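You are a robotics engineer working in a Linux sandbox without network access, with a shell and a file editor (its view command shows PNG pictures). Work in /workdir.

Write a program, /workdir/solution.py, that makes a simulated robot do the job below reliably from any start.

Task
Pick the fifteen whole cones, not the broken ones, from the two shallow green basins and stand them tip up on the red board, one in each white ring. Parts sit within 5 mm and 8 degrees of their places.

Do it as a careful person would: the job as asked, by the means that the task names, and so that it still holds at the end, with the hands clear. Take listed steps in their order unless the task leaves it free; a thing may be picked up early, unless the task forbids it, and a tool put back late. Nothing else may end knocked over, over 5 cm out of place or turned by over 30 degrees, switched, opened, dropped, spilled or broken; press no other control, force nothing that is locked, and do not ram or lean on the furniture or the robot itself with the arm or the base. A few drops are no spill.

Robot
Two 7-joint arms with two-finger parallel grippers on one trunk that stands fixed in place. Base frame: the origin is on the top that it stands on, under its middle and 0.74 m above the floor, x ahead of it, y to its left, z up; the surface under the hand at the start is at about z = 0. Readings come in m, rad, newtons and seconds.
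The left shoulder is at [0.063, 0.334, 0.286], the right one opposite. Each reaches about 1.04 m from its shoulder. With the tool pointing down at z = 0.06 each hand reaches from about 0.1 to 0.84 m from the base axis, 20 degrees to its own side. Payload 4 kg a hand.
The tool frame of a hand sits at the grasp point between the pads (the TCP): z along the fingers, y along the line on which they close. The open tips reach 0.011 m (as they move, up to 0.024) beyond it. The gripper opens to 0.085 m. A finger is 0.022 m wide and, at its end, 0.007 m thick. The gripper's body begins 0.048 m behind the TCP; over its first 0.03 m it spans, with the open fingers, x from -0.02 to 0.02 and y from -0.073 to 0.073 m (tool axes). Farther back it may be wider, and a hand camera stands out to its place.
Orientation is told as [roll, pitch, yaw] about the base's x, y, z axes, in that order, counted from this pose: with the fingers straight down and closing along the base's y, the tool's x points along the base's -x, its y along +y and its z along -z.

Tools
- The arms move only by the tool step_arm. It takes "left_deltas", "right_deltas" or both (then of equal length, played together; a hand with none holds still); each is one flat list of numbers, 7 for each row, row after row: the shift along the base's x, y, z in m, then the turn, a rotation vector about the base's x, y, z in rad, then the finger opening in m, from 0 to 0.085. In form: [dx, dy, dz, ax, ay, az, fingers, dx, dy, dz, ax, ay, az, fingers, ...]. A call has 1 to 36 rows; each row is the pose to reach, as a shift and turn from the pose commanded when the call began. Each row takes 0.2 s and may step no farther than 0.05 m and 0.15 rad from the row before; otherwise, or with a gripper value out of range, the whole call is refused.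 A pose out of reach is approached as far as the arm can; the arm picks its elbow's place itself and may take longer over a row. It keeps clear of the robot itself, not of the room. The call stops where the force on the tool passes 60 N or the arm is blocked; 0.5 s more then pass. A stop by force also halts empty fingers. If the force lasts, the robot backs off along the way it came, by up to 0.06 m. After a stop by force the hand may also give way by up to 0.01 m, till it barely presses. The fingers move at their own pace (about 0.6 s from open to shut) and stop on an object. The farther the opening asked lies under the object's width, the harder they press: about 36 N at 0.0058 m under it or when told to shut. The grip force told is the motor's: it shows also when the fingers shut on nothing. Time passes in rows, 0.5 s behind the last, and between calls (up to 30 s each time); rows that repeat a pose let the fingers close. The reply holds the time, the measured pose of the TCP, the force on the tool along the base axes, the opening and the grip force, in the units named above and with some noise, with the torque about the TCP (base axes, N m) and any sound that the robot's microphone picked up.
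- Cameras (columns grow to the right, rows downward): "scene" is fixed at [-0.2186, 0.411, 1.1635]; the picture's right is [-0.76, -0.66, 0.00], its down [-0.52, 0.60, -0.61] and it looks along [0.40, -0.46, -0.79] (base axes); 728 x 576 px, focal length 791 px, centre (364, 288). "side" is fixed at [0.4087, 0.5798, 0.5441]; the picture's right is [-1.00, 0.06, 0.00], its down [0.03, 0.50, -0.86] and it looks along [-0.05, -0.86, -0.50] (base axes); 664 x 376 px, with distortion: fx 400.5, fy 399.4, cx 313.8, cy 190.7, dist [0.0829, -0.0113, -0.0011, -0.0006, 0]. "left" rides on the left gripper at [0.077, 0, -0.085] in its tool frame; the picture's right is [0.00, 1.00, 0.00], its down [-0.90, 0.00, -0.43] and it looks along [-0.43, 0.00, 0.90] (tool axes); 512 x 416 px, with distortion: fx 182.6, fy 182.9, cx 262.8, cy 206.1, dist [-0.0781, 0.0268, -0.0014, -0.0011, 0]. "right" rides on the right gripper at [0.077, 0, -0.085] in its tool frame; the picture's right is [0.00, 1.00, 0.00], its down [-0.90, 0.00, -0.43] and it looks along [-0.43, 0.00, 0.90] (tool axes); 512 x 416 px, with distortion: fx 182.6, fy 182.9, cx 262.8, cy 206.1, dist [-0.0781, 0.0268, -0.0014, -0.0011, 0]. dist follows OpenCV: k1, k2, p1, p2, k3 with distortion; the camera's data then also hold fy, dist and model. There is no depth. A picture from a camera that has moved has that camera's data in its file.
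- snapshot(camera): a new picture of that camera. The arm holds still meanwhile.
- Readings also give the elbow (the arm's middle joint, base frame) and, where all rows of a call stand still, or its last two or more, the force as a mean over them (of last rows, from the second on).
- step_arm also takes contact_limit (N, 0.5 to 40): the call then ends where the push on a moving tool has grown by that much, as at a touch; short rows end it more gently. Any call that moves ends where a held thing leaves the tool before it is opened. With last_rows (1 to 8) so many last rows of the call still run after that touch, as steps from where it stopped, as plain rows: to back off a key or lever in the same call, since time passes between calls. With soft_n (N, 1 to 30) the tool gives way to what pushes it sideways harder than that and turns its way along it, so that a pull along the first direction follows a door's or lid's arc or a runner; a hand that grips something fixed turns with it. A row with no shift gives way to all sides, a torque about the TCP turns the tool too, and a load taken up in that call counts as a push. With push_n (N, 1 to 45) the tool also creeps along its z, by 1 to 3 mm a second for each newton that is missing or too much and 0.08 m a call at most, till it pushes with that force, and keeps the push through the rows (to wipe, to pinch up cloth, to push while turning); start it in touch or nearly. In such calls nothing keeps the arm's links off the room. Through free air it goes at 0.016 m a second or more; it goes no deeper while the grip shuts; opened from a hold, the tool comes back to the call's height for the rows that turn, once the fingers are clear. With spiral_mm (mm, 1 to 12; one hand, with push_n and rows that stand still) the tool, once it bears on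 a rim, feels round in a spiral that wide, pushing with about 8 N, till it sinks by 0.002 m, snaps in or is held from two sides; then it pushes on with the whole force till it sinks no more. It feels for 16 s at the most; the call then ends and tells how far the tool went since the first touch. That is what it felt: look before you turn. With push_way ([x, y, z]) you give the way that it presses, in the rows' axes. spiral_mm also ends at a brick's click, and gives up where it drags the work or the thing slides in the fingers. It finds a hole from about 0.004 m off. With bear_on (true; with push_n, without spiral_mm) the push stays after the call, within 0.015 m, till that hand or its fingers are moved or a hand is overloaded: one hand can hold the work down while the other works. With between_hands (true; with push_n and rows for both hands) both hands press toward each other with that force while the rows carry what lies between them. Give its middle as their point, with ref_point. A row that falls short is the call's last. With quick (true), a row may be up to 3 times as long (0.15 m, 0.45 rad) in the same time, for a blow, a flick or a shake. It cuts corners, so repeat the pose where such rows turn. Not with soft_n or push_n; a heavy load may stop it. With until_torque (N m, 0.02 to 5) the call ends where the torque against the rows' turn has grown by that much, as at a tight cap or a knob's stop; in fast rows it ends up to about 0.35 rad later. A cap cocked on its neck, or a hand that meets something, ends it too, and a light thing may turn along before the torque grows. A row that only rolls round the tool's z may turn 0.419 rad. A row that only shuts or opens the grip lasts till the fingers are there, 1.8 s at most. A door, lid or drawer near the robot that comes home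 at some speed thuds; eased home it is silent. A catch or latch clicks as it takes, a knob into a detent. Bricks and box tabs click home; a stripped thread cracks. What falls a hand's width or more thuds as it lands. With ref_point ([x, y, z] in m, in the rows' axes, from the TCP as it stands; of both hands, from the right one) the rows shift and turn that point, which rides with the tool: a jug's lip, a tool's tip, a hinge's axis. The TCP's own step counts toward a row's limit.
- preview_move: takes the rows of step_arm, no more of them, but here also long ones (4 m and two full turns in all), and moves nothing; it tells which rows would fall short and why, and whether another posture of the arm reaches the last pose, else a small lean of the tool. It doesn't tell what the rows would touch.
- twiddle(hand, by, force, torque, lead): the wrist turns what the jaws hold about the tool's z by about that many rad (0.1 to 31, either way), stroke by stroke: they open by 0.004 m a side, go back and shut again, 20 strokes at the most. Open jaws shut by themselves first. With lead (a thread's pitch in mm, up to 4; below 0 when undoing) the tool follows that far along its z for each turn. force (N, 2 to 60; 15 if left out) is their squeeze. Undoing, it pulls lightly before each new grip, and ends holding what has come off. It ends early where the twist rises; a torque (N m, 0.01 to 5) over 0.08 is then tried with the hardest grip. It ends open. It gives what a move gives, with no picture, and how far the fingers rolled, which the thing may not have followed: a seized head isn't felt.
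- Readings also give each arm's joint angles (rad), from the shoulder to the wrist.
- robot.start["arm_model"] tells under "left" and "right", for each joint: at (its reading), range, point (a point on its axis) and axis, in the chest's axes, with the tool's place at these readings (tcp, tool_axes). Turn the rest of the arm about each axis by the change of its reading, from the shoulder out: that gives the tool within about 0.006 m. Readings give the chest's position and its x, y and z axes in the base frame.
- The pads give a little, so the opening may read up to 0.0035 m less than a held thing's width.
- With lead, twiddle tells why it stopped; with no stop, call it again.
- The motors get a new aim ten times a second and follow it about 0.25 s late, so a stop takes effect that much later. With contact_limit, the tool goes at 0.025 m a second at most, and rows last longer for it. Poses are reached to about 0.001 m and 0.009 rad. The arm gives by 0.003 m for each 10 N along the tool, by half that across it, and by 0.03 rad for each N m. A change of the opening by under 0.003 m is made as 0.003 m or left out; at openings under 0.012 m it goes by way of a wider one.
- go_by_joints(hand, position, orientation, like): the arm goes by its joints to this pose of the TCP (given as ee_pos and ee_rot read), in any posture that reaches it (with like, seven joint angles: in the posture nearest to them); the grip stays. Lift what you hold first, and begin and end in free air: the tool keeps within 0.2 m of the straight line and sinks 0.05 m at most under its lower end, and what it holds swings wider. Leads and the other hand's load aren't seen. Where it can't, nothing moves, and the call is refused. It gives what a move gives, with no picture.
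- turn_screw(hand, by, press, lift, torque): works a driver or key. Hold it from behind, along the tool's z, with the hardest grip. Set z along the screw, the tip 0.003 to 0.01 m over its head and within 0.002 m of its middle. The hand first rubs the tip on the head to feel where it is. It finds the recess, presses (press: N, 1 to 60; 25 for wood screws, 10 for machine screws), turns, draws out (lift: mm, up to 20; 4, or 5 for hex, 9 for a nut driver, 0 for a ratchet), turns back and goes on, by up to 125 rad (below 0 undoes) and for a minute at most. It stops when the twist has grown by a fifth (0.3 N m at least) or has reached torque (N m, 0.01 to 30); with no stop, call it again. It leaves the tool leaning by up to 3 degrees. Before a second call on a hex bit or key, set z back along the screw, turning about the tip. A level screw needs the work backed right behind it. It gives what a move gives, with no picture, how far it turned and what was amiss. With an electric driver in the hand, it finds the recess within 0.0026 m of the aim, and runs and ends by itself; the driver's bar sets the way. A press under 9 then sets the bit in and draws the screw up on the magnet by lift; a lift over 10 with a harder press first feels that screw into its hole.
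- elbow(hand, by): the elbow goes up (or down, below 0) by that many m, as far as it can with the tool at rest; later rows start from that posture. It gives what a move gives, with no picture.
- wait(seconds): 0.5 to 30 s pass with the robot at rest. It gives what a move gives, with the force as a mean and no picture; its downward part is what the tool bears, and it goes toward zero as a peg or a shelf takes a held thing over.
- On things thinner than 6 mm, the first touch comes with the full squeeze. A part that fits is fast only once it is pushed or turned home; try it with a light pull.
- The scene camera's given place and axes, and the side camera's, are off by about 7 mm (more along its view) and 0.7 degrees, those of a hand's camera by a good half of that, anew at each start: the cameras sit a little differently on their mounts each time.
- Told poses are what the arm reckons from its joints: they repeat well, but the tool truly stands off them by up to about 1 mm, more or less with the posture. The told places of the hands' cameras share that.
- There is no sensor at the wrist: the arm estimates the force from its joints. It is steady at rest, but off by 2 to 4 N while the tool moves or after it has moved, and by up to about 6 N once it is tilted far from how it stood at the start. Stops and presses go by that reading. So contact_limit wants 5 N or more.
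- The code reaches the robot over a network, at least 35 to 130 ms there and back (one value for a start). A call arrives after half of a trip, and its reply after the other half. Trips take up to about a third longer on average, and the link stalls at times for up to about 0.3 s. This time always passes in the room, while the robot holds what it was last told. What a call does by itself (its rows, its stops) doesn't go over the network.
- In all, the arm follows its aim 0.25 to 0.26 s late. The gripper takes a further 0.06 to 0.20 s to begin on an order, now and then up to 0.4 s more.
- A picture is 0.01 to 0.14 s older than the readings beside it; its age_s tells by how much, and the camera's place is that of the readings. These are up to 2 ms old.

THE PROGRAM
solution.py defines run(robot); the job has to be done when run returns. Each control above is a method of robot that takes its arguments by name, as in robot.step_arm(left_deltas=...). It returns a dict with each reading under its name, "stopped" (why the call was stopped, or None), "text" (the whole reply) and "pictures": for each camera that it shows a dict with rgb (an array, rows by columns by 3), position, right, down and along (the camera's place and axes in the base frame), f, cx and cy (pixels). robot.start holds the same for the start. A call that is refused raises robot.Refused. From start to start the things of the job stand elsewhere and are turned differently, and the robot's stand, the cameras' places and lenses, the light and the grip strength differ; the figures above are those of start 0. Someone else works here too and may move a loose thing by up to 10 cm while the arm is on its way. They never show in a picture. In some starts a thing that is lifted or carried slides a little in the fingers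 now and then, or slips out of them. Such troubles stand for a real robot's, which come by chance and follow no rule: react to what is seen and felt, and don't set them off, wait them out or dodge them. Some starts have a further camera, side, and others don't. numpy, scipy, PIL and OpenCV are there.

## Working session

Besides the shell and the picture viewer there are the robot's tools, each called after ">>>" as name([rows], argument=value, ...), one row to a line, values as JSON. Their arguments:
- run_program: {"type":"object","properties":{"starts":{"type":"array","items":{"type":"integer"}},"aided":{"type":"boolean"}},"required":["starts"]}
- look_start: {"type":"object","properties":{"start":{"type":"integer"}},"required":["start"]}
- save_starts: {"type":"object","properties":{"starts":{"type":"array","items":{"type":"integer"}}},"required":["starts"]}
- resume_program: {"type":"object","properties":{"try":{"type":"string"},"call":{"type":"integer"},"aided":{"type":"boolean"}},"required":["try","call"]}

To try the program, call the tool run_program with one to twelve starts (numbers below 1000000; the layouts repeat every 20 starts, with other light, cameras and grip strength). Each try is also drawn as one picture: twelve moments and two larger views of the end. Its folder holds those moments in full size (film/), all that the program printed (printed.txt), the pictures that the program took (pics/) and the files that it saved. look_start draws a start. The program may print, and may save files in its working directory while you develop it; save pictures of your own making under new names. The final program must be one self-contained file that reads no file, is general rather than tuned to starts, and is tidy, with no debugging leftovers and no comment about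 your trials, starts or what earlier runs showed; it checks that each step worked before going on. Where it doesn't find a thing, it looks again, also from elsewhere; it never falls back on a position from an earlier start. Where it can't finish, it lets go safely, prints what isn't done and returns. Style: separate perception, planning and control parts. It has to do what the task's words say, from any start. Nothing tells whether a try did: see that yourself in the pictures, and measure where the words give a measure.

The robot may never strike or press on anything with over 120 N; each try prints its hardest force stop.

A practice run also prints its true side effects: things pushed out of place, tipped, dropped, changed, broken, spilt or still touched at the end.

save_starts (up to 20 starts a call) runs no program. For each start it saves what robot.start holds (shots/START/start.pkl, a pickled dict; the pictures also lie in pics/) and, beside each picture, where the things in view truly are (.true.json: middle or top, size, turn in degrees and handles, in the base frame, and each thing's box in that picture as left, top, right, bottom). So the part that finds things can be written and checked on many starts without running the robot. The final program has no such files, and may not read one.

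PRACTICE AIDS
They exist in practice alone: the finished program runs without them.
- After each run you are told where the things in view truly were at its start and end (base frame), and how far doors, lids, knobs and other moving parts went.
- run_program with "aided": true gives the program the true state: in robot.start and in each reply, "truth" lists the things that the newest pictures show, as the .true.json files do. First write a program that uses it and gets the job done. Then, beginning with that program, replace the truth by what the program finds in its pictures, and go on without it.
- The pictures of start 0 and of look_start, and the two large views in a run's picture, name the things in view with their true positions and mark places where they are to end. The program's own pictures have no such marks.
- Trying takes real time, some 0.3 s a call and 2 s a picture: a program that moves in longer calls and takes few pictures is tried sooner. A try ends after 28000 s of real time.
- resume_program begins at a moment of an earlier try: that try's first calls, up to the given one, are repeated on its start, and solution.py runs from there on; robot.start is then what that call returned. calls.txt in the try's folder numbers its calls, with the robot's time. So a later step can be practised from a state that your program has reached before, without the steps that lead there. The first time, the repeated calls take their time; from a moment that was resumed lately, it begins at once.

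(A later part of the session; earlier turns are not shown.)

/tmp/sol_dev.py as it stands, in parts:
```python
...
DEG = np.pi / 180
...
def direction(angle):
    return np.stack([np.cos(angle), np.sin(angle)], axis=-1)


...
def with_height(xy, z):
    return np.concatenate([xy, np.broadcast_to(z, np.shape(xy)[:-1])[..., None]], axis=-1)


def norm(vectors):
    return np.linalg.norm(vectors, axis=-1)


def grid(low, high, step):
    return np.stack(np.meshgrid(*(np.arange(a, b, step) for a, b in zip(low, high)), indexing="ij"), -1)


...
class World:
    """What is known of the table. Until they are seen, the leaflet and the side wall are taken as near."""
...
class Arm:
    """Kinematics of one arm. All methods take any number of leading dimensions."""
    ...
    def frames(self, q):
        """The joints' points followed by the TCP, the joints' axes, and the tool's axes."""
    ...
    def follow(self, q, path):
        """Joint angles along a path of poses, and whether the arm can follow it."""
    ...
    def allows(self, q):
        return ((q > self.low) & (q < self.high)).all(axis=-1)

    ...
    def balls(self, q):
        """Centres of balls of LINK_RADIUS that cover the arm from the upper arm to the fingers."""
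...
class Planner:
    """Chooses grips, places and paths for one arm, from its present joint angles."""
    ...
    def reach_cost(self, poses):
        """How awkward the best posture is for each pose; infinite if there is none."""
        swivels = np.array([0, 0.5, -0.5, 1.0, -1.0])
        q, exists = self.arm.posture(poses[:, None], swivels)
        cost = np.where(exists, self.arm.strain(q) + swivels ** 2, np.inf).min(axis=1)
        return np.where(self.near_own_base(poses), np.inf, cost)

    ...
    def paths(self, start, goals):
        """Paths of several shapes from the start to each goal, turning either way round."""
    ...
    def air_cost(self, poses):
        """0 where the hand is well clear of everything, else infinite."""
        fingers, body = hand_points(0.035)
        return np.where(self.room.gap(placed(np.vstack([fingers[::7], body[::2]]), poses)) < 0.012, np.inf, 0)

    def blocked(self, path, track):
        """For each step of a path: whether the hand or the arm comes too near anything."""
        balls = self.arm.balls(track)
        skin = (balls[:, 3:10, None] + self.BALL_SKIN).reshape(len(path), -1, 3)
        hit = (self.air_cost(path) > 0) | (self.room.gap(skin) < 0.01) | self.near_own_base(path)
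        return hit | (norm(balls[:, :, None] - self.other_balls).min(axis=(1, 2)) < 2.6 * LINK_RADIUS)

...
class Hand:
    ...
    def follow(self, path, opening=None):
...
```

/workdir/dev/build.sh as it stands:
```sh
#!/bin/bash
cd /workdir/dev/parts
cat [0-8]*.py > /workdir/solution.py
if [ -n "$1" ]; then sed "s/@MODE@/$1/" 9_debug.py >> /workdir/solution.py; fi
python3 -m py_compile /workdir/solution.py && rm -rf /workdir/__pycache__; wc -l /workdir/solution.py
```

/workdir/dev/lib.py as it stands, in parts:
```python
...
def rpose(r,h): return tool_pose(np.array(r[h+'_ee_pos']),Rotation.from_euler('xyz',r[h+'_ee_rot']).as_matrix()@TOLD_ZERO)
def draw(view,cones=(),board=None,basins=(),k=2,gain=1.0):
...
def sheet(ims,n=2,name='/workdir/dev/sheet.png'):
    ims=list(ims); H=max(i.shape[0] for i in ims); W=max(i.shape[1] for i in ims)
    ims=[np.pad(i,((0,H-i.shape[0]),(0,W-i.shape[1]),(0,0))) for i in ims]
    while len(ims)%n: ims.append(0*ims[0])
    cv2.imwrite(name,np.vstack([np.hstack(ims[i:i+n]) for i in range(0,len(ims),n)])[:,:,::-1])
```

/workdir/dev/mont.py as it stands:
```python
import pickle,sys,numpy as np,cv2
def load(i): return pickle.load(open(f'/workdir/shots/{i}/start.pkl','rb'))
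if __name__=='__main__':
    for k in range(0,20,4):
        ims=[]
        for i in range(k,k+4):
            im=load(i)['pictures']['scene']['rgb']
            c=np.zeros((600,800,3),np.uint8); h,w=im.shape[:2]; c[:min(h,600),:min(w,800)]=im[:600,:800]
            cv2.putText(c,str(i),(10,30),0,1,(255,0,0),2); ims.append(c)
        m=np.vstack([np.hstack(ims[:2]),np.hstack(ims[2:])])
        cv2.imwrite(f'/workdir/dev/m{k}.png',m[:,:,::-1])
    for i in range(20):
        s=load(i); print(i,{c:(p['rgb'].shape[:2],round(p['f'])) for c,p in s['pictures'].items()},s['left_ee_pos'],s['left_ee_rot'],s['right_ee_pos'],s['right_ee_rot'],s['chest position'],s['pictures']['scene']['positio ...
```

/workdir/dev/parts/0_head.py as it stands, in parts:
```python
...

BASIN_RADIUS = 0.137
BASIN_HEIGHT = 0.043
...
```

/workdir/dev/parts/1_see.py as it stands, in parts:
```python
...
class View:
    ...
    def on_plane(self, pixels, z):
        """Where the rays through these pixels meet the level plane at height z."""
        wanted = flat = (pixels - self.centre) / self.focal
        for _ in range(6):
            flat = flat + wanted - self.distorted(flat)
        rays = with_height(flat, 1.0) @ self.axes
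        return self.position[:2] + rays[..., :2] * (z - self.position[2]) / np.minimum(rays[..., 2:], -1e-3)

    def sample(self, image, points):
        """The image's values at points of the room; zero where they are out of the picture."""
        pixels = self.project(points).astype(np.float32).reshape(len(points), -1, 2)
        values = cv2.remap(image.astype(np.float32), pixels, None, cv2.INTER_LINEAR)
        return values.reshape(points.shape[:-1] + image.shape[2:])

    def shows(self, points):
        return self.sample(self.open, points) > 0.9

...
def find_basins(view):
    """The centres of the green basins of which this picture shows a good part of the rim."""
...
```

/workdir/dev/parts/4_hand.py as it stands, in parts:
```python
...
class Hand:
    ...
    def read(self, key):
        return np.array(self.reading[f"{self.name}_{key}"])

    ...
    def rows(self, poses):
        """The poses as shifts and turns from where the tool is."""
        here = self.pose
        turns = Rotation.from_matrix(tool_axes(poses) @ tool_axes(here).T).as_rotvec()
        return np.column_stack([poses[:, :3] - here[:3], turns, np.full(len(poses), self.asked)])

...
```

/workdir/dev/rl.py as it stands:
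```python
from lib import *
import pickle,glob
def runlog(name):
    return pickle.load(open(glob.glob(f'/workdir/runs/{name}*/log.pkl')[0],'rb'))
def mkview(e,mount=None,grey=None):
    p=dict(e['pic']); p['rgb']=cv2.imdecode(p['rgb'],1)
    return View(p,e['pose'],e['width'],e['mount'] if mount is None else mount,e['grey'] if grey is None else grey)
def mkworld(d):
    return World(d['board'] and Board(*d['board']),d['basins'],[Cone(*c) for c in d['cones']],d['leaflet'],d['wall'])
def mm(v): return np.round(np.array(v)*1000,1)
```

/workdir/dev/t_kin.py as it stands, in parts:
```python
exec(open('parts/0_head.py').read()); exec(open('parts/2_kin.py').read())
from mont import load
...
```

```bash
cd /workdir/dev; cat > t1.py <<'EOF'
from rl import *
ims=[]
for r in ('007_start0','007_start1','007_start8'):
    L=[e for e in runlog(r) if e['kind']=='look']
    for i,e in enumerate(L):
        v=mkview(e); B=find_basins(v); print(r,i,e['by'][-2:],mm(e['pose'][:3]),(e['pose'][3:]/DEG).round(),mm(B).tolist())
    k=[i for i,e in enumerate(L) if 'views_of' in e['by']]
    for e in (L[0],L[k[2]],L[k[3]]):
        v=mkview(e); ims.append(draw(v,(),None,find_basins(v),k=1)[:270])
sheet(ims,3)
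EOF
python3 t1.py
```

```text
007_start0 0 ['search', 'view_of'] [ 257.3 -180.4  295. ] [-17.  -0.  -0.] [[290.5, 43.4], [272.2, -574.3]]
007_start0 1 ['calibrate', 'view_of'] [ 382.6 -332.6  214.7] [85.  0.  0.] []
007_start0 2 ['calibrate', 'view_of'] [ 349.7 -323.6  175.3] [120.  -0.  -0.] []
007_start0 3 ['calibrate', 'view_of'] [ 291.2 -298.3  155. ] [30.  0. -0.] []
007_start0 4 ['calibrate', 'view_of'] [ 323.9 -202.6  174.9] [-95.  -0.  -0.] []
007_start0 5 ['calibrate', 'view_of'] [ 392.5 -202.7  214.7] [-95.  -0.  -0.] []
007_start0 6 ['views_of', 'view_of'] [ 337.3 -201.7  194.5] [-120.    0.    0.] []
007_start0 7 ['views_of', 'view_of'] [ 418.7 -201.8  195.8] [-120.   -0.   -0.] []
007_start0 8 ['views_of', 'view_of'] [ 288.  -541.7  195.3] [-150.   -0.    0.] [[265.4, -580.6]]
007_start0 9 ['views_of', 'view_of'] [ 368.9 -542.2  195. ] [-150.    0.   -0.] [[274.2, -579.3]]
007_start0 10 ['search', 'view_of'] [ 257.  -238.3  295.4] [-17.   0.  -0.] [[289.1, 52.2], [269.9, -570.0]]
007_start0 11 ['views_of', 'view_of'] [ 305.5 -192.4  194.2] [-90.  -0.   0.] []
007_start0 12 ['views_of', 'view_of'] [ 384.9 -193.3  195. ] [-90.   0.  -0.] []
007_start0 13 ['views_of', 'view_of'] [ 286.7 -537.   195. ] [-150.    0.   -0.] [[265.2, -580.5]]
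007_start0 14 ['views_of', 'view_of'] [ 365.8 -538.3  195.3] [-150.    0.    0.] [[274.2, -579.4]]
007_start1 0 ['search', 'view_of'] [ 258.  -219.3  295. ] [17. -0. -0.] [[309.9, -267.6]]
007_start1 1 ['search', 'view_of'] [ 257.8 -331.6  294.9] [-18.   0.   0.] [[311.7, -274.0]]
007_start1 2 ['search', 'view_of'] [258.2 -69.  294.8] [17. -0.  0.] [[309.3, -264.3], [340.8, 314.8]]
007_start1 3 ['calibrate', 'view_of'] [426.3  -6.1 215.4] [125.   0.  -0.] []
007_start1 4 ['calibrate', 'view_of'] [370.1   7.1 174.9] [143.   0.  -0.] []
007_start1 5 ['calibrate', 'view_of'] [326.2 -14.6 155.4] [69.  0. -0.] []
007_start1 6 ['calibrate', 'view_of'] [258.3  70.  174.9] [-20.   0.   0.] []
007_start1 7 ['calibrate', 'view_of'] [328.5  68.4 214.6] [-20.  -0.  -0.] [[349.2, 316.1], [309.3, -258.4]]
007_start1 8 ['views_of', 'view_of'] [248.7  74.6 194.6] [-30.   0.  -0.] []
007_start1 9 ['views_of', 'view_of'] [329.6  74.5 194.6] [-30.  -0.   0.] [[344.2, 314.5]]
007_start1 10 ['views_of', 'view_of'] [ 301.8 -211.6  196. ] [-120.   -0.   -0.] [[300.7, -276.3]]
007_start1 11 ['views_of', 'view_of'] [ 383.9 -210.7  195.1] [-120.    0.   -0.] [[305.9, -269.5]]
007_start1 12 ['search', 'view_of'] [256.7  61.7 294.7] [-17.   0.  -0.] [[343.2, 315.4], [302.1, -264.5]]
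007_start1 13 ['views_of', 'view_of'] [249.7  73.8 195.2] [-30.   0.   0.] []
007_start1 14 ['views_of', 'view_of'] [329.9  74.6 194.6] [-30.   0.  -0.] [[343.9, 314.2]]
007_start1 15 ['views_of', 'view_of'] [ 293.9 -207.5  195.4] [-120.   -0.    0.] [[300.4, -276.3]]
007_start1 16 ['views_of', 'view_of'] [ 375.1 -208.5  194.8] [-120.   -0.   -0.] [[307.9, -271.0]]
007_start8 0 ['search', 'view_of'] [ 254.3 -199.4  294. ] [-0. -0.  0.] [[286.9, -93.1]]
007_start8 1 ['search', 'view_of'] [ 259.  -331.   295.6] [-17.   0.  -0.] [[287.7, -97.6], [287.6, -709.4]]
007_start8 2 ['calibrate', 'view_of'] [ 297.6 -455.7  214.7] [56.  0. -0.] []
007_start8 3 ['calibrate', 'view_of'] [ 264.3 -466.9  175.2] [90.  0.  0.] []
007_start8 4 ['calibrate', 'view_of'] [ 272.  -401.5  166.3] [ 0. -0. 15.] []
007_start8 5 ['calibrate', 'view_of'] [ 301.  -348.5  175.3] [-124.    0.   -0.] []
007_start8 6 ['calibrate', 'view_of'] [ 353.5 -339.4  214.4] [-107.   -0.   -0.] []
007_start8 7 ['views_of', 'view_of'] [ 309.9 -376.2  195.1] [-150.    0.    0.] []
007_start8 8 ['views_of', 'view_of'] [ 391.2 -375.2  194.5] [-150.   -0.   -0.] []
007_start8 9 ['views_of', 'view_of'] [214.1 -36.9 195.6] [-60.   0.  -0.] [[281.9, -94.0]]
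007_start8 10 ['views_of', 'view_of'] [295.2 -37.2 194.7] [-60.  -0.   0.] [[287.8, -99.0]]
007_start8 11 ['search', 'view_of'] [ 256.7 -389.1  295. ] [-18.   0.  -0.] [[287.9, -102.6], [288.1, -718.9]]
007_start8 12 ['views_of', 'view_of'] [ 310.9 -375.6  195.3] [-150.   -0.   -0.] []
007_start8 13 ['views_of', 'view_of'] [ 390.3 -376.4  195.5] [-150.    0.    0.] []
007_start8 14 ['views_of', 'view_of'] [216.4 -46.1 195.2] [-60.  -0.   0.] [[281.6, -95.4]]
007_start8 15 ['views_of', 'view_of'] [293.4 -45.9 194.1] [-60.   0.  -0.] [[288.0, -98.6]]
```

View /workdir/dev/sheet.png

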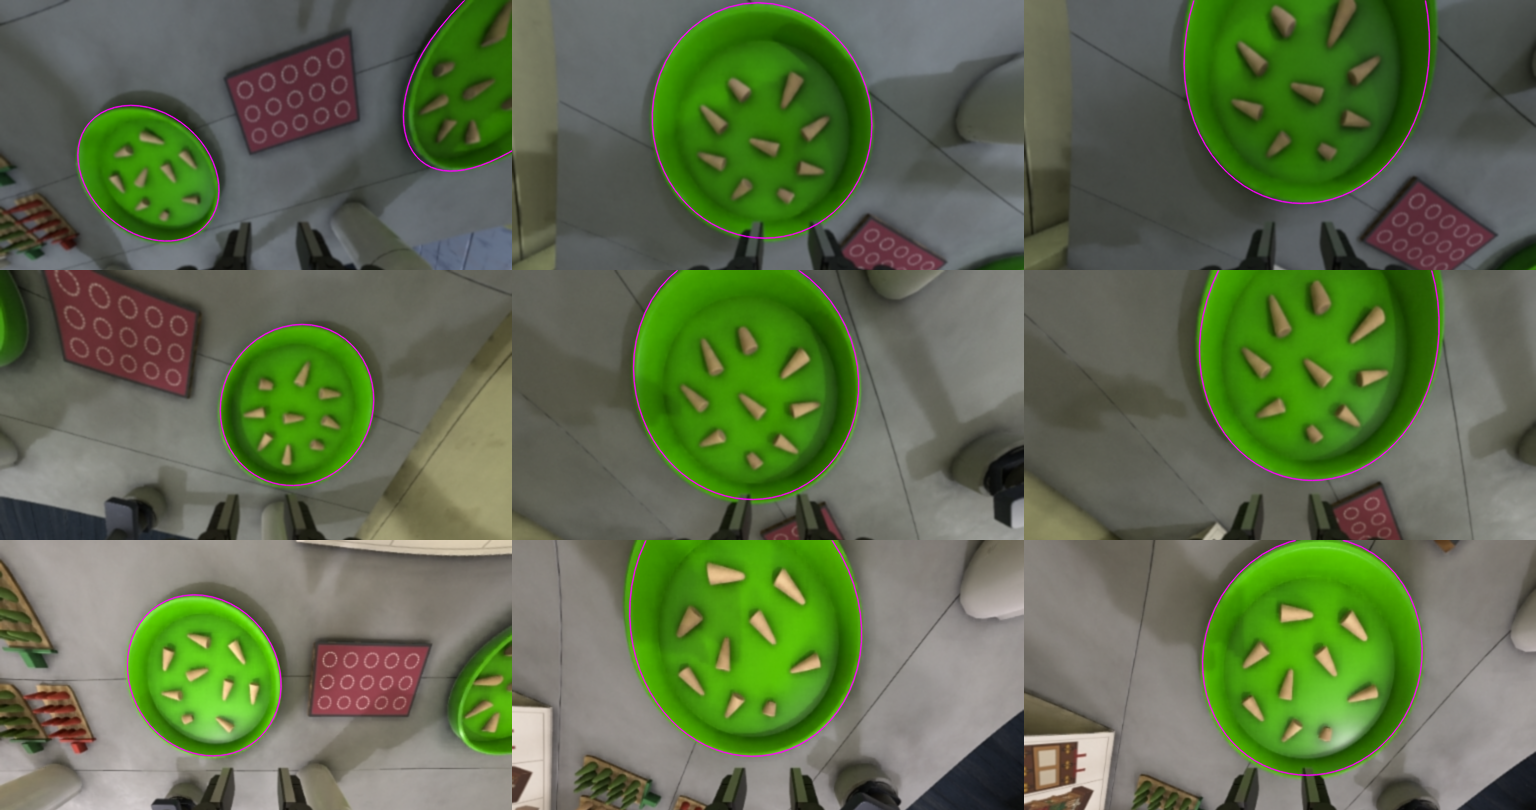

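```bash
cd /workdir/dev; cat > t1.py <<'EOF'
from rl import *
for r,ks in (('007_start0',(8,9,13,14)),('007_start1',(10,11,15,16)),('007_start8',(9,10,14,15))):
    L=[e for e in runlog(r) if e['kind']=='look']; D=[]
    for k in ks:
        v=mkview(L[k]); c=find_basins(v)[0]
        green=(v.green&v.open).astype(np.uint8); inner=cv2.erode(v.open.astype(np.uint8),np.ones((7,7)),borderValue=0)>0
        ct=max(cv2.findContours(green,cv2.RETR_EXTERNAL,cv2.CHAIN_APPROX_NONE)[0],key=len)[:,0]; ct=ct[inner[ct[:,1],ct[:,0]]].astype(float); D.append((v,ct))
        f=least_squares(lambda p:norm(v.on_plane(ct,.043)-p[:2])-p[2],np.r_[c,.137],loss='soft_l1',f_scale=.001); print('  ',mm(f.x),mm(f.fun.std()))
    f=least_squares(lambda p:np.concatenate([norm(v.on_plane(ct,p[3])-p[:2])-p[2] for v,ct in D]),np.r_[c,.137,.043],loss='soft_l1',f_scale=.001); print(r,mm(f.x),mm(f.fun.std()))
EOF
python3 t1.py
```

```text
   [ 268.9 -579.1  140.5] 0.4
   [ 270.9 -579.   140.2] 27.9
   [ 268.9 -578.9  140.6] 0.4
   [ 270.9 -579.   140.1] 27.9
007_start0 [ 269.6 -579.1  141.3   41.8] 21.5
   [ 303.4 -272.4  140.7] 0.4
   [ 304.1 -273.   140.7] 0.4
   [ 303.2 -272.4  140.8] 0.4
   [ 304.1 -272.5  140.8] 0.4
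007_start1 [ 303.7 -272.6  142.3   40.2] 0.4
   [285.2 -95.3 140.5] 0.4
   [285.7 -95.6 140.3] 0.4
   [284.9 -95.4 140.5] 0.4
   [285.8 -95.5 140.3] 0.4
007_start8 [285.4 -95.3 141.5  41.2] 0.4
```

```bash
cd /workdir/dev; python3 - <<'EOF'
p='parts/0_head.py'; s=open(p).read()
s=s.replace("BASIN_RADIUS = 0.137","BASIN_RADIUS = 0.1405")
open(p,'w').write(s)
p='parts/4_hand.py'; s=open(p).read()
s=s.replace('''        return np.column_stack([poses[:, :3] - here[:3], turns''','''        for before, now in zip(turns, turns[1:]):
            if before @ now < -1:
                now *= 1 - 2 * np.pi / norm(now)
        return np.column_stack([poses[:, :3] - here[:3], turns''')
open(p,'w').write(s)
EOF
./build.sh survey
```

```text
1438 /workdir/solution.py
```

>>> run_program(starts=[20,21,22,23,24,25,26,27,28,29], aided=true)

```text
start 20: the program ran to its end; ended at 44 s after 39 calls; force stops 0; side effects: none; picture: runs/008_start20/film.png
truly, at the start (base frame, m): whole cone middle [0.245, 0.125, 0.01], turned -76.0 degrees; whole cone middle [0.224, 0.007, 0.01], turned -106.0 degrees; whole cone middle [0.292, 0.022, 0.01], turned 0.0 degrees; whole cone middle [0.304, -0.031, 0.01], turned 14.0 degrees; whole cone middle [0.304, 0.082, 0.01], turned 129.0 degrees; whole cone middle [0.307, 0.144, 0.01], turned -8.0 degrees; whole cone middle [0.361, 0.096, 0.01], turned -90.0 degrees; whole cone middle [0.364, 0.02, 0.01], turned 50.0 degrees; whole cone middle [0.209, -0.531, 0.01], turned -24.0 degrees; whole cone middle [0.192, -0.585, 0.01], turned -176.0 degrees; whole cone middle [0.269, -0.66, 0.01], turned 75.0 degrees; whole cone middle [0.267, -0.582, 0.01], turned 100.0 degrees; whole cone middle [0.347, -0.582, 0.01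], turned 166.0 degrees; whole cone middle [0.263, -0.503, 0.01], turned -72.0 degrees; whole cone middle [0.323, -0.641, 0.01], turned 98.0 degrees; broken cone middle [0.221, -0.643, 0.012], turned 76.0 degrees
truly, at the end (base frame, m): whole cone middle [0.245, 0.125, 0.01], turned -76.0 degrees; whole cone middle [0.224, 0.007, 0.01], turned -106.0 degrees; whole cone middle [0.292, 0.022, 0.01], turned 0.0 degrees; whole cone middle [0.304, -0.031, 0.01], turned 14.0 degrees; whole cone middle [0.304, 0.082, 0.01], turned 129.0 degrees; whole cone middle [0.307, 0.144, 0.01], turned -8.0 degrees; whole cone middle [0.361, 0.096, 0.01], turned -90.0 degrees; whole cone middle [0.364, 0.02, 0.01], turned 50.0 degrees; whole cone middle [0.209, -0.531, 0.01], turned -24.0 degrees; whole cone middle [0.192, -0.585, 0.01], turned -176.0 degrees; whole cone middle [0.269, -0.66, 0.01], turned 75.0 degrees; whole cone middle [0.267, -0.582, 0.01], turned 100.0 degrees; whole cone middle [0.347, -0.582, 0.01], turned 166.0 degrees; whole cone middle [0.263, -0.503, 0.01], turned -72.0 degrees; whole cone middle [0.323, -0.641, 0.01], turned 98.0 degrees; shallow basin middle [0.285, 0.058, 0.021], turned 99.0 degrees
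[21 25s] mount right [10.5  3.9 -5.8 -4.1 -0.6 -2.3] [59. 56. 53.]
[39 44s] survey [ 347.  -259.2] 90.1 [[287.3, 57.7], [271.1, -580.2]] 0.507 whole 15 broken 3 standing 0 []
real 42 cpu 7 robot 43.7

start 21: the program ran to its end; ended at 48 s after 47 calls; force stops 0; side effects: none; picture: runs/008_start21/film.png
truly, at the start (base frame, m): whole cone middle [0.303, 0.389, 0.01], turned -78.0 degrees; whole cone middle [0.277, 0.272, 0.01], turned -108.0 degrees; whole cone middle [0.345, 0.284, 0.01], turned -2.0 degrees; whole cone middle [0.355, 0.231, 0.01], turned 12.0 degrees; whole cone middle [0.36, 0.344, 0.01], turned 127.0 degrees; whole cone middle [0.365, 0.406, 0.01], turned -10.0 degrees; whole cone middle [0.418, 0.355, 0.01], turned -93.0 degrees; whole cone middle [0.417, 0.279, 0.01], turned 48.0 degrees; whole cone middle [0.235, -0.233, 0.01], turned -16.0 degrees; whole cone middle [0.226, -0.289, 0.01], turned -168.0 degrees; whole cone middle [0.313, -0.352, 0.01], turned 82.0 degrees; whole cone middle [0.3, -0.276, 0.01], turned 108.0 degrees; whole cone middle [0.38, -0.264, 0.01], turned 173.0 degrees; whole cone middle [0.285, -0.198, 0.01], turned -64.0 degrees; whole cone middle [0.363, -0.326, 0.01], turned 106.0 degrees; shallow basin middle [0.34, 0.32, 0.021], turned 96.0 degrees
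truly, at the end (base frame, m): whole cone middle [0.303, 0.389, 0.01], turned -78.0 degrees; whole cone middle [0.277, 0.272, 0.01], turned -108.0 degrees; whole cone middle [0.345, 0.284, 0.01], turned -2.0 degrees; whole cone middle [0.355, 0.231, 0.01], turned 12.0 degrees; whole cone middle [0.36, 0.344, 0.01], turned 127.0 degrees; whole cone middle [0.365, 0.406, 0.01], turned -10.0 degrees; whole cone middle [0.418, 0.355, 0.01], turned -93.0 degrees; whole cone middle [0.417, 0.279, 0.01], turned 48.0 degrees; whole cone middle [0.235, -0.233, 0.01], turned -16.0 degrees; whole cone middle [0.226, -0.289, 0.01], turned -168.0 degrees; whole cone middle [0.313, -0.352, 0.01], turned 82.0 degrees; whole cone middle [0.3, -0.276, 0.01], turned 108.0 degrees; whole cone middle [0.38, -0.264, 0.01], turned 173.0 degrees; whole cone middle [0.285, -0.198, 0.01], turned -64.0 degrees; whole cone middle [0.363, -0.326, 0.01], turned 106.0 degrees; shallow basin middle [0.34, 0.32, 0.021], turned 96.0 degrees
[29 31s] mount right [-6.3 -2.   6.7 -0.2  3.5  0.3] [139. 139. 127.]
[47 48s] survey [343.2  40.8] 90.1 [[339.0, 320.1], [300.5, -273.5]] 0.503 whole 15 broken 3 standing 0 []
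real 43 cpu 8 robot 47.7

start 22: the program ran to its end; ended at 49 s after 47 calls; force stops 0; side effects: none; picture: runs/008_start22/film.png
truly, at the start (base frame, m): whole cone middle [0.253, 0.317, 0.01], turned -86.0 degrees; whole cone middle [0.212, 0.205, 0.01], turned -116.0 degrees; whole cone middle [0.28, 0.207, 0.01], turned -10.0 degrees; whole cone middle [0.283, 0.153, 0.01], turned 4.0 degrees; whole cone middle [0.304, 0.265, 0.01], turned 119.0 degrees; whole cone middle [0.317, 0.325, 0.01], turned -18.0 degrees; whole cone middle [0.362, 0.268, 0.01], turned -101.0 degrees; whole cone middle [0.351, 0.193, 0.01], turned 40.0 degrees; whole cone middle [0.271, -0.302, 0.01], turned -50.0 degrees; whole cone middle [0.233, -0.343, 0.01], turned 158.0 degrees; whole cone middle [0.269, -0.444, 0.01], turned 48.0 degrees; whole cone middle [0.301, -0.373, 0.01], turned 74.0 degrees; whole cone middle [0.374, -0.408, 0.01], turned 139.0 degrees; whole cone middle [0.332, -0.301, 0.01], turned -98.0 degrees; whole cone middle [0.325, -0.451, 0.01], turned 72.0 degrees; cone leaflet middle [0.648, -0.109, 0.133], turned -97.0 degrees
truly, at the end (base frame, m): whole cone middle [0.253, 0.317, 0.01], turned -86.0 degrees; whole cone middle [0.212, 0.205, 0.01], turned -116.0 degrees; whole cone middle [0.28, 0.207, 0.01], turned -10.0 degrees; whole cone middle [0.283, 0.153, 0.01], turned 4.0 degrees; whole cone middle [0.304, 0.265, 0.01], turned 119.0 degrees; whole cone middle [0.317, 0.325, 0.01], turned -18.0 degrees; whole cone middle [0.362, 0.268, 0.01], turned -101.0 degrees; whole cone middle [0.351, 0.193, 0.01], turned 40.0 degrees; whole cone middle [0.271, -0.302, 0.01], turned -50.0 degrees; whole cone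 middle [0.233, -0.343, 0.01], turned 158.0 degrees; whole cone middle [0.269, -0.444, 0.01], turned 48.0 degrees; whole cone middle [0.301, -0.373, 0.01], turned 74.0 degrees; whole cone middle [0.374, -0.408, 0.01], turned 139.0 degrees; whole cone middle [0.332, -0.301, 0.01], turned -98.0 degrees; whole cone middle [0.325, -0.451, 0.01], turned 72.0 degrees; shallow basin middle [0.281, 0.244, 0.021], turned 88.0 degrees
[29 33s] mount right [  2.6 -12.9  -1.   -1.5   2.1  -3. ] [123. 125. 123.]
[47 49s] survey [343.2 -62. ] 90.4 [[279.8, 240.8], [301.8, -374.6]] 0.504 whole 15 broken 3 standing 0 []
real 44 cpu 7 robot 49.2

start 23: the program ran to its end; ended at 40 s after 39 calls; force stops 0; side effects: none; picture: runs/008_start23/film.png
truly, at the start (base frame, m): whole cone middle [0.269, 0.047, 0.01], turned -74.0 degrees; whole cone middle [0.25, -0.072, 0.01], turned -105.0 degrees; whole cone middle [0.317, -0.056, 0.01], turned 2.0 degrees; whole cone middle [0.331, -0.108, 0.01], turned 15.0 degrees; whole cone middle [0.329, 0.005, 0.01], turned 130.0 degrees; whole cone middle [0.33, 0.067, 0.01], turned -6.0 degrees; whole cone middle [0.385, 0.02, 0.01], turned -89.0 degrees; whole cone middle [0.39, -0.056, 0.01], turned 52.0 degrees; whole cone middle [0.245, -0.528, 0.01], turned -41.0 degrees; whole cone middle [0.214, -0.574, 0.01], turned 167.0 degrees; whole cone middle [0.266, -0.669, 0.01], turned 58.0 degrees; whole cone middle [0.287, -0.594, 0.01], turned 83.0 degrees; whole cone middle [0.364, -0.617, 0.01], turned 149.0 degrees; whole cone middle [0.305, -0.517, 0.01], turned -89.0 degrees; whole cone middle [0.323, -0.666, 0.01], turned 81.0 degrees; broken cone middle [0.225, -0.638, 0.012], turned 59.0 degrees
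truly, at the end (base frame, m): whole cone middle [0.269, 0.047, 0.01], turned -74.0 degrees; whole cone middle [0.25, -0.072, 0.01], turned -105.0 degrees; whole cone middle [0.317, -0.056, 0.01], turned 2.0 degrees; whole cone middle [0.331, -0.108, 0.01], turned 15.0 degrees; whole cone middle [0.329, 0.005, 0.01], turned 130.0 degrees; whole cone middle [0.33, 0.067, 0.01], turned -6.0 degrees; whole cone middle [0.385, 0.02, 0.01], turned -89.0 degrees; whole cone middle [0.39, -0.056, 0.01], turned 52.0 degrees; whole cone middle [0.245, -0.528, 0.01], turned -41.0 degrees; whole cone middle [0.214, -0.574, 0.01], turned 167.0 degrees; whole cone middle [0.266, -0.669, 0.01], turned 58.0 degrees; whole cone middle [0.287, -0.594, 0.01], turned 83.0 degrees; whole cone middle [0.364, -0.617, 0.01], turned 149.0 degrees; whole cone middle [0.305, -0.517, 0.01], turned -89.0 degrees; whole cone middle [0.323, -0.666, 0.01], turned 81.0 degrees; shallow basin middle [0.31, -0.02, 0.021], turned 100.0 degrees
[21 25s] mount right [ 3.  -2.1 -2.   1.9  2.8  1.5] [75. 75. 68.]
[39 40s] survey [ 342.8 -309.2] 90.1 [[286.8, -592.5], [307.5, -19.5]] 0.503 whole 15 broken 3 standing 0 []
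real 38 cpu 7 robot 39.9

start 24: the program ran to its end; ended at 46 s after 42 calls; force stops 0; side effects: none; picture: runs/008_start24/film.png
truly, at the start (base frame, m): whole cone middle [0.304, 0.033, 0.01], turned -83.0 degrees; whole cone middle [0.267, -0.081, 0.01], turned -114.0 degrees; whole cone middle [0.336, -0.075, 0.01], turned -7.0 degrees; whole cone middle [0.341, -0.129, 0.01], turned 6.0 degrees; whole cone middle [0.356, -0.017, 0.01], turned 121.0 degrees; whole cone middle [0.367, 0.044, 0.01], turned -15.0 degrees; whole cone middle [0.414, -0.011, 0.01], turned -98.0 degrees; whole cone middle [0.407, -0.087, 0.01], turned 43.0 degrees; whole cone middle [0.244, -0.583, 0.01], turned -49.0 degrees; whole cone middle [0.207, -0.624, 0.01], turned 159.0 degrees; whole cone middle [0.245, -0.724, 0.01], turned 50.0 degrees; whole cone middle [0.276, -0.653, 0.01], turned 75.0 degrees; whole cone middle [0.349, -0.687, 0.01], turned 141.0 degrees; whole cone middle [0.305, -0.58, 0.01], turned -97.0 degrees; whole cone middle [0.301, -0.73, 0.01], turned 73.0 degrees; broken cone middle [0.208, -0.689, 0.012], turned 51.0 degrees
truly, at the end (base frame, m): whole cone middle [0.304, 0.033, 0.01], turned -83.0 degrees; whole cone middle [0.267, -0.081, 0.01], turned -114.0 degrees; whole cone middle [0.336, -0.075, 0.01], turned -7.0 degrees; whole cone middle [0.341, -0.129, 0.01], turned 6.0 degrees; whole cone middle [0.356, -0.017, 0.01], turned 121.0 degrees; whole cone middle [0.367, 0.044, 0.01], turned -15.0 degrees; whole cone middle [0.414, -0.011, 0.01], turned -98.0 degrees; whole cone middle [0.407, -0.087, 0.01], turned 43.0 degrees; whole cone middle [0.244, -0.583, 0.01], turned -49.0 degrees; whole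 cone middle [0.207, -0.624, 0.01], turned 159.0 degrees; whole cone middle [0.245, -0.724, 0.01], turned 50.0 degrees; whole cone middle [0.276, -0.653, 0.01], turned 75.0 degrees; whole cone middle [0.349, -0.687, 0.01], turned 141.0 degrees; whole cone middle [0.305, -0.58, 0.01], turned -97.0 degrees; whole cone middle [0.301, -0.73, 0.01], turned 73.0 degrees; shallow basin middle [0.334, -0.039, 0.021], turned 91.0 degrees
[24 27s] mount right [-6.1 -3.8  5.1 -1.   3.  -2.1] [110. 114. 111.]
[42 46s] survey [ 342.9 -361.6] 90.1 [[275.8, -654.6], [332.3, -40.7]] 0.503 whole 15 broken 3 standing 0 []
real 41 cpu 7 robot 45.8

start 25: the program ran to its end; ended at 43 s after 40 calls; force stops 0; side effects: none; picture: runs/008_start25/film.png
truly, at the start (base frame, m): whole cone middle [0.246, 0.106, 0.01], turned -82.0 degrees; whole cone middle [0.212, -0.009, 0.01], turned -113.0 degrees; whole cone middle [0.28, -0.002, 0.01], turned -7.0 degrees; whole cone middle [0.286, -0.056, 0.01], turned 7.0 degrees; whole cone middle [0.3, 0.057, 0.01], turned 122.0 degrees; whole cone middle [0.309, 0.118, 0.01], turned -14.0 degrees; whole cone middle [0.358, 0.063, 0.01], turned -97.0 degrees; whole cone middle [0.352, -0.012, 0.01], turned 44.0 degrees; whole cone middle [0.265, -0.512, 0.01], turned -58.0 degrees; whole cone middle [0.222, -0.547, 0.01], turned 150.0 degrees; whole cone middle [0.243, -0.652, 0.01], turned 40.0 degrees; whole cone middle [0.285, -0.587, 0.01], turned 66.0 degrees; whole cone middle [0.352, -0.632, 0.01], turned 131.0 degrees; whole cone middle [0.326, -0.52, 0.01], turned -106.0 degrees; whole cone middle [0.298, -0.667, 0.01], turned 64.0 degrees; shallow basin middle [0.278, 0.035, 0.021], turned 92.0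 degrees
truly, at the end (base frame, m): whole cone middle [0.246, 0.106, 0.01], turned -82.0 degrees; whole cone middle [0.212, -0.009, 0.01], turned -113.0 degrees; whole cone middle [0.28, -0.002, 0.01], turned -7.0 degrees; whole cone middle [0.286, -0.056, 0.01], turned 7.0 degrees; whole cone middle [0.3, 0.057, 0.01], turned 122.0 degrees; whole cone middle [0.309, 0.118, 0.01], turned -14.0 degrees; whole cone middle [0.358, 0.063, 0.01], turned -97.0 degrees; whole cone middle [0.352, -0.012, 0.01], turned 44.0 degrees; whole cone middle [0.265, -0.512, 0.01], turned -58.0 degrees; whole cone middle [0.222, -0.547, 0.01], turned 150.0 degrees; whole cone middle [0.243, -0.652, 0.01], turned 40.0 degrees; whole cone middle [0.285, -0.587, 0.01], turned 66.0 degrees; whole cone middle [0.352, -0.632, 0.01], turned 131.0 degrees; whole cone middle [0.326, -0.52, 0.01], turned -106.0 degrees; whole cone middle [0.298, -0.667, 0.01], turned 64.0 degrees; shallow basin middle [0.278, 0.035, 0.021], turned 92.0 degrees
[22 26s] mount right [ 0.7 -1.3 -5.1 -1.7 -0.8 -4.1] [150. 147. 141.]
[40 43s] survey [ 343.9 -258.5] 89.8 [[277.1, 35.2], [285.9, -586.0]] 0.501 whole 15 broken 3 standing 0 []
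real 36 cpu 7 robot 42.8

start 26: the program ran to its end; ended at 46 s after 43 calls; force stops 0; side effects: none; picture: runs/008_start26/film.png
truly, at the start (base frame, m): whole cone middle [0.238, 0.019, 0.01], turned -53.0 degrees; whole cone middle [0.264, -0.098, 0.01], turned -84.0 degrees; whole cone middle [0.32, -0.059, 0.01], turned 23.0 degrees; whole cone middle [0.352, -0.103, 0.01], turned 36.0 degrees; whole cone middle [0.309, 0.002, 0.01], turned 151.0 degrees; whole cone middle [0.288, 0.06, 0.01], turned 15.0 degrees; whole cone middle [0.357, 0.036, 0.01], turned -68.0 degrees; whole cone middle [0.388, -0.033, 0.01], turned 73.0 degrees; whole cone middle [0.271, -0.615, 0.01], turned -23.0 degrees; whole cone middle [0.255, -0.669, 0.01], turned -175.0 degrees; whole cone middle [0.333, -0.743, 0.01], turned 75.0 degrees; whole cone middle [0.33, -0.665, 0.01], turned 101.0 degrees; whole cone middle [0.41, -0.664, 0.01], turned 166.0 degrees; whole cone middle [0.324, -0.586, 0.01], turned -71.0 degrees; whole cone middle [0.386, -0.723, 0.01], turned 99.0 degrees; broken cone middle [0.284, -0.726, 0.012], turned 77.0 degrees
truly, at the end (base frame, m): whole cone middle [0.238, 0.019, 0.01], turned -53.0 degrees; whole cone middle [0.264, -0.098, 0.01], turned -84.0 degrees; whole cone middle [0.32, -0.059, 0.01], turned 23.0 degrees; whole cone middle [0.352, -0.103, 0.01], turned 36.0 degrees; whole cone middle [0.309, 0.002, 0.01], turned 151.0 degrees; whole cone middle [0.288, 0.06, 0.01], turned 15.0 degrees; whole cone middle [0.357, 0.036, 0.01], turned -68.0 degrees; whole cone middle [0.388, -0.033, 0.01], turned 73.0 degrees; whole cone middle [0.271, -0.615, 0.01], turned -23.0 degrees; whole cone middle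 [0.255, -0.669, 0.01], turned -175.0 degrees; whole cone middle [0.333, -0.743, 0.01], turned 75.0 degrees; whole cone middle [0.33, -0.665, 0.01], turned 101.0 degrees; whole cone middle [0.41, -0.664, 0.01], turned 166.0 degrees; whole cone middle [0.324, -0.586, 0.01], turned -71.0 degrees; whole cone middle [0.386, -0.723, 0.01], turned 99.0 degrees; broken cone middle [0.379, -0.599, 0.012], turned 88.0 degrees
[25 27s] mount right [-4.8  9.2 -9.9 -1.6  2.3 -3.9] [115. 130. 132.]
[43 45s] survey [ 343.6 -361.8] 89.7 [[330.1, -666.6], [299.6, -29.5]] 0.504 whole 15 broken 3 standing 0 []
real 40 cpu 7 robot 45.4

start 27: the program ran to its end; ended at 41 s after 39 calls; force stops 0; side effects: none; picture: runs/008_start27/film.png
truly, at the start (base frame, m): whole cone middle [0.207, 0.093, 0.01], turned -83.0 degrees; whole cone middle [0.172, -0.022, 0.01], turned -113.0 degrees; whole cone middle [0.241, -0.015, 0.01], turned -7.0 degrees; whole cone middle [0.247, -0.069, 0.01], turned 7.0 degrees; whole cone middle [0.261, 0.043, 0.01], turned 122.0 degrees; whole cone middle [0.27, 0.105, 0.01], turned -15.0 degrees; whole cone middle [0.319, 0.05, 0.01], turned -97.0 degrees; whole cone middle [0.312, -0.026, 0.01], turned 44.0 degrees; whole cone middle [0.232, -0.518, 0.01], turned -28.0 degrees; whole cone middle [0.212, -0.57, 0.01], turned 180.0 degrees; whole cone middle [0.283, -0.651, 0.01], turned 70.0 degrees; whole cone middle [0.287, -0.573, 0.01], turned 96.0 degrees; whole cone middle [0.367, -0.579, 0.01], turned 161.0 degrees; whole cone middle [0.288, -0.494, 0.01], turned -76.0 degrees; whole cone middle [0.337, -0.636, 0.01], turned 94.0 degrees; broken cone middle [0.341, -0.512, 0.012], turned 83.0 degrees
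truly, at the end (base frame, m): whole cone middle [0.207, 0.093, 0.01], turned -83.0 degrees; whole cone middle [0.172, -0.022, 0.01], turned -113.0 degrees; whole cone middle [0.241, -0.015, 0.01], turned -7.0 degrees; whole cone middle [0.247, -0.069, 0.01], turned 7.0 degrees; whole cone middle [0.261, 0.043, 0.01], turned 122.0 degrees; whole cone middle [0.27, 0.105, 0.01], turned -15.0 degrees; whole cone middle [0.319, 0.05, 0.01], turned -97.0 degrees; whole cone middle [0.312, -0.026, 0.01], turned 44.0 degrees; whole cone middle [0.232, -0.518, 0.01], turned -28.0 degrees; whole cone middle [0.212, -0.57, 0.01], turned 180.0 degrees; whole cone middle [0.283, -0.651, 0.01], turned 70.0 degrees; whole cone middle [0.287, -0.573, 0.01], turned 96.0 degrees; whole cone middle [0.367, -0.579, 0.01], turned 161.0 degrees; whole cone middle [0.288, -0.494, 0.01], turned -76.0 degrees; whole cone middle [0.337, -0.636, 0.01], turned 94.0 degrees; shallow basin middle [0.239, 0.021, 0.021], turned 92.0 degrees
[21 25s] mount right [ 8.9 -0.2 -1.2  2.8  1.  -5. ] [ 94. 100. 103.]
[39 41s] survey [ 343. -261.] 90.1 [[237.7, 19.8], [287.2, -573.3]] 0.503 whole 15 broken 3 standing 0 []
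real 37 cpu 8 robot 40.9

start 28: the program ran to its end; ended at 1 s after 1 calls; force stops 0; side effects: none; picture: runs/008_start28/film.png
truly, at the start (base frame, m): whole cone middle [0.274, -0.02, 0.01], turned -97.0 degrees; whole cone middle [0.211, -0.122, 0.01], turned -127.0 degrees; whole cone middle [0.279, -0.133, 0.01], turned -21.0 degrees; whole cone middle [0.271, -0.186, 0.01], turned -7.0 degrees; whole cone middle [0.313, -0.081, 0.01], turned 108.0 degrees; whole cone middle [0.338, -0.024, 0.01], turned -29.0 degrees; whole cone middle [0.371, -0.089, 0.01], turned -112.0 degrees; whole cone middle [0.346, -0.161, 0.01], turned 29.0 degrees; whole cone middle [0.239, -0.668, 0.01], turned -35.0 degrees; whole cone middle [0.212, -0.717, 0.01], turned 173.0 degrees; whole cone middle [0.272, -0.806, 0.01], turned 63.0 degrees; whole cone middle [0.286, -0.729, 0.01], turned 89.0 degrees; whole cone middle [0.365, -0.745, 0.01], turned 154.0 degrees; whole cone middle [0.298, -0.651, 0.01], turned -84.0 degrees; whole cone middle [0.329, -0.798, 0.01], turned 86.0 degrees; broken cone middle [0.229, -0.779, 0.012], turned 65.0 degrees
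truly, at the end (base frame, m): whole cone middle [0.274, -0.02, 0.01], turned -97.0 degrees; whole cone middle [0.211, -0.122, 0.01], turned -127.0 degrees; whole cone middle [0.279, -0.133, 0.01], turned -21.0 degrees; whole cone middle [0.271, -0.186, 0.01], turned -7.0 degrees; whole cone middle [0.313, -0.081, 0.01], turned 108.0 degrees; whole cone middle [0.338, -0.024, 0.01], turned -29.0 degrees; whole cone middle [0.371, -0.089, 0.01], turned -112.0 degrees; whole cone middle [0.346, -0.161, 0.01], turned 29.0 degrees; whole cone middle [0.239, -0.668, 0.01], turned -35.0 degrees; whole cone middle [0.212, -0.717, 0.01], turned 173.0 degrees; whole cone middle [0.272, -0.806, 0.01], turned 63.0 degrees; whole cone middle [0.286, -0.729, 0.01], turned 89.0 degrees; whole cone middle [0.365, -0.745, 0.01], turned 154.0 degrees; whole cone middle [0.298, -0.651, 0.01], turned -84.0 degrees; whole cone middle [0.329, -0.798, 0.01], turned 86.0 degrees; broken cone middle [0.229, -0.779, 0.012], turned 65.0 degrees
Traceback (most recent call last):
  File "solution.py", line 1434, in run
    JOB.work(); JOB.finish()
    ~~~~~~~~^^
  File "solution.py", line 1349, in work
    self.rest()
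    ~~~~~~~~~^^
  File "solution.py", line 1157, in rest
    raise Trouble(f"the {self.hand.name} hand finds no way to its rest")
<run_path>.Trouble: the left hand finds no way to its rest
real 1 cpu 0 robot 1.3

start 29: the program ran to its end; ended at 1 s after 1 calls; force stops 0; side effects: none; picture: runs/008_start29/film.png
truly, at the start (base frame, m): whole cone middle [0.334, -0.001, 0.01], turned -110.0 degrees; whole cone middle [0.251, -0.087, 0.01], turned -140.0 degrees; whole cone middle [0.315, -0.112, 0.01], turned -34.0 degrees; whole cone middle [0.296, -0.163, 0.01], turned -20.0 degrees; whole cone middle [0.359, -0.069, 0.01], turned 95.0 degrees; whole cone middle [0.396, -0.019, 0.01], turned -42.0 degrees; whole cone middle [0.414, -0.09, 0.01], turned -124.0 degrees; whole cone middle [0.374, -0.154, 0.01], turned 17.0 degrees; whole cone middle [0.202, -0.693, 0.01], turned -16.0 degrees; whole cone middle [0.193, -0.748, 0.01], turned -168.0 degrees; whole cone middle [0.279, -0.813, 0.01], turned 82.0 degrees; whole cone middle [0.267, -0.736, 0.01], turned 108.0 degrees; whole cone middle [0.346, -0.725, 0.01], turned 173.0 degrees; whole cone middle [0.252, -0.658, 0.01], turned -65.0 degrees; whole cone middle [0.329, -0.787, 0.01], turned 106.0 degrees; broken cone middle [0.229, -0.802, 0.012], turned 84.0 degrees
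truly, at the end (base frame, m): whole cone middle [0.334, -0.001, 0.01], turned -110.0 degrees; whole cone middle [0.251, -0.087, 0.01], turned -140.0 degrees; whole cone middle [0.315, -0.112, 0.01], turned -34.0 degrees; whole cone middle [0.296, -0.163, 0.01], turned -20.0 degrees; whole cone middle [0.359, -0.069, 0.01], turned 95.0 degrees; whole cone middle [0.396, -0.019, 0.01], turned -42.0 degrees; whole cone middle [0.414, -0.09, 0.01], turned -124.0 degrees; whole cone middle [0.374, -0.154, 0.01], turned 17.0 degrees; whole cone middle [0.202, -0.693, 0.01], turned -16.0 degrees; whole cone middle [0.193, -0.748, 0.01], turned -168.0 degrees; whole cone middle [0.279, -0.813, 0.01], turned 82.0 degrees; whole cone middle [0.267, -0.736, 0.01], turned 108.0 degrees; whole cone middle [0.346, -0.725, 0.01], turned 173.0 degrees; whole cone middle [0.252, -0.658, 0.01], turned -65.0 degrees; whole cone middle [0.329, -0.787, 0.01], turned 106.0 degrees; broken cone middle [0.229, -0.802, 0.012], turned 84.0 degrees
Traceback (most recent call last):
  File "solution.py", line 1434, in run
    JOB.work(); JOB.finish()
    ~~~~~~~~^^
  File "solution.py", line 1349, in work
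    self.rest()
    ~~~~~~~~~^^
  File "solution.py", line 1157, in rest
    raise Trouble(f"the {self.hand.name} hand finds no way to its rest")
<run_path>.Trouble: the left hand finds no way to its rest
real 1 cpu 0 robot 0.9
```

```bash
cd /workdir/dev; cat > t1.py <<'EOF'
from rl import *
from mont import load
import glob
s=load(8); A=Arm('left',s); B=Arm('right',s)
e=runlog('008_start28')[0]['reply']; q=np.array(e['left_joint angles']); pose=rpose(e,'left'); print(q,pose,A.frames(q)[0][3])
P=Planner(A,q,pose,World(wall=-1),B.balls(np.array(e['right_joint angles'])))
goal=np.array([[.23,.5,.42,np.pi/2,0,0]]); paths=P.paths(pose,goal); tr,fine=A.follow(q,paths); print(fine)
for k in (0,2,7): print(P.blocked(paths[0,k],tr[0,k])*1, A.allows(tr[0,k])*1)
print(P.reach_cost(goal),P.air_cost(goal))
ims=[]
for r in range(20,28):
    L=runlog(f'008_start{r}'); W=mkworld([e for e in L if e['kind']=='world'][0]['world'])
    ls=[e for e in L if e['kind']=='look']; vs=[mkview(e) for e in ls if 'views_of' in e['by']]
    xy=grid((0.35,W.board.centre[1]-.15),(0.75,W.board.centre[1]+.15),0.002)
    ims+=[(v.sample(v.raw,with_height(xy,0.))*v.shows(with_height(xy,0.))[...,None]).astype(np.uint8)[::-1,::-1] for v in vs[:2]]
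    T={tuple(t['centre']):t for e in ls for t in e['truth'] if t['name'] in('whole cone','broken cone')}.values(); E=[]
    for c in W.cones:
        t=min(T,key=lambda t:norm(t['centre']-c.middle))
        if norm(t['centre']-c.middle)<.02 and c.whole: E.append(np.r_[(c.middle-t['centre'])[:2],(c.middle-t['centre'])[:2]@direction(c.yaw),c.spot[1]>W.board.centre[1]]); assert (t['name'][0]=='w')==c.whole
    E=np.array(E); print(r,len(E),'L',mm(E[E[:,3]==1,:3].mean(0)),mm(E[E[:,3]==1,:3].std(0)),'R',mm(E[E[:,3]==0,:3].mean(0)),mm(E[E[:,3]==0,:3].std(0)))
sheet(ims,8)
EOF
python3 t1.py
```

```text
[ 0.695  0.997 -0.251  0.079  0.239  2.066  2.423] [ 0.5378     -0.0781      0.357      -3.13959265  0.         -0.        ] [0.33413411 0.10862837 0.51565089]
[[False False False False False False False False False False False False
  False False]]
[0 0 0 0 0 0 0 0 0 0 0 0 0 0 0 0 0 0 0 0 0] [0 1 1 1 1 1 0 0 0 0 0 0 0 0 0 0 0 0 0 0 0]
[0 0 0 0 0 0 0 0 0 0 0 0 0 0 0 0 0 0 0 0 0] [0 1 1 1 1 1 0 0 0 0 0 0 0 0 0 0 0 0 0 0 0]
[0 0 0 0 0 0 0 0 0 0 0 0 0 0 0 0 0 0 0 0 0] [0 1 1 1 1 1 1 1 1 1 1 1 1 1 1 1 1 1 1 1 1]
[0.00798839] [0.]
20 15 L [1.5 0.8 0.2] [0.5 0.6 1.2] R [1.3 1.1 0.8] [0.8 0.6 1.2]
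21 15 L [-1.4  0.7  1.1] [0.4 0.6 1. ] R [-1.6  1.3  0.2] [0.6 0.6 1.8]
22 15 L [-1.4 -2.1  0.4] [0.6 0.6 1.7] R [-1.7 -1.3  1.2] [0.5 1.1 1.3]
23 15 L [-3.3  0.9  1.9] [0.5 0.5 1.9] R [-2.1  0.9  0.4] [0.4 0.7 1.7]
24 15 L [-2.3 -1.5  1.1] [0.5 0.6 1.8] R [-2.7 -1.3  1.2] [0.4 1.  2. ]
25 15 L [-1.4  1.3  1.4] [0.5 0.8 0.9] R [-1.6  1.5  0.4] [0.5 0.8 1.6]
26 15 L [-1.9 -1.   1.3] [0.5 0.7 1.2] R [-2.2 -1.8  1. ] [0.5 0.8 1.8]
27 15 L [-1.6 -1.   0.7] [0.4 0.5 1.2] R [-2.1 -0.7  0.7] [0.6 0.7 1.6]
```

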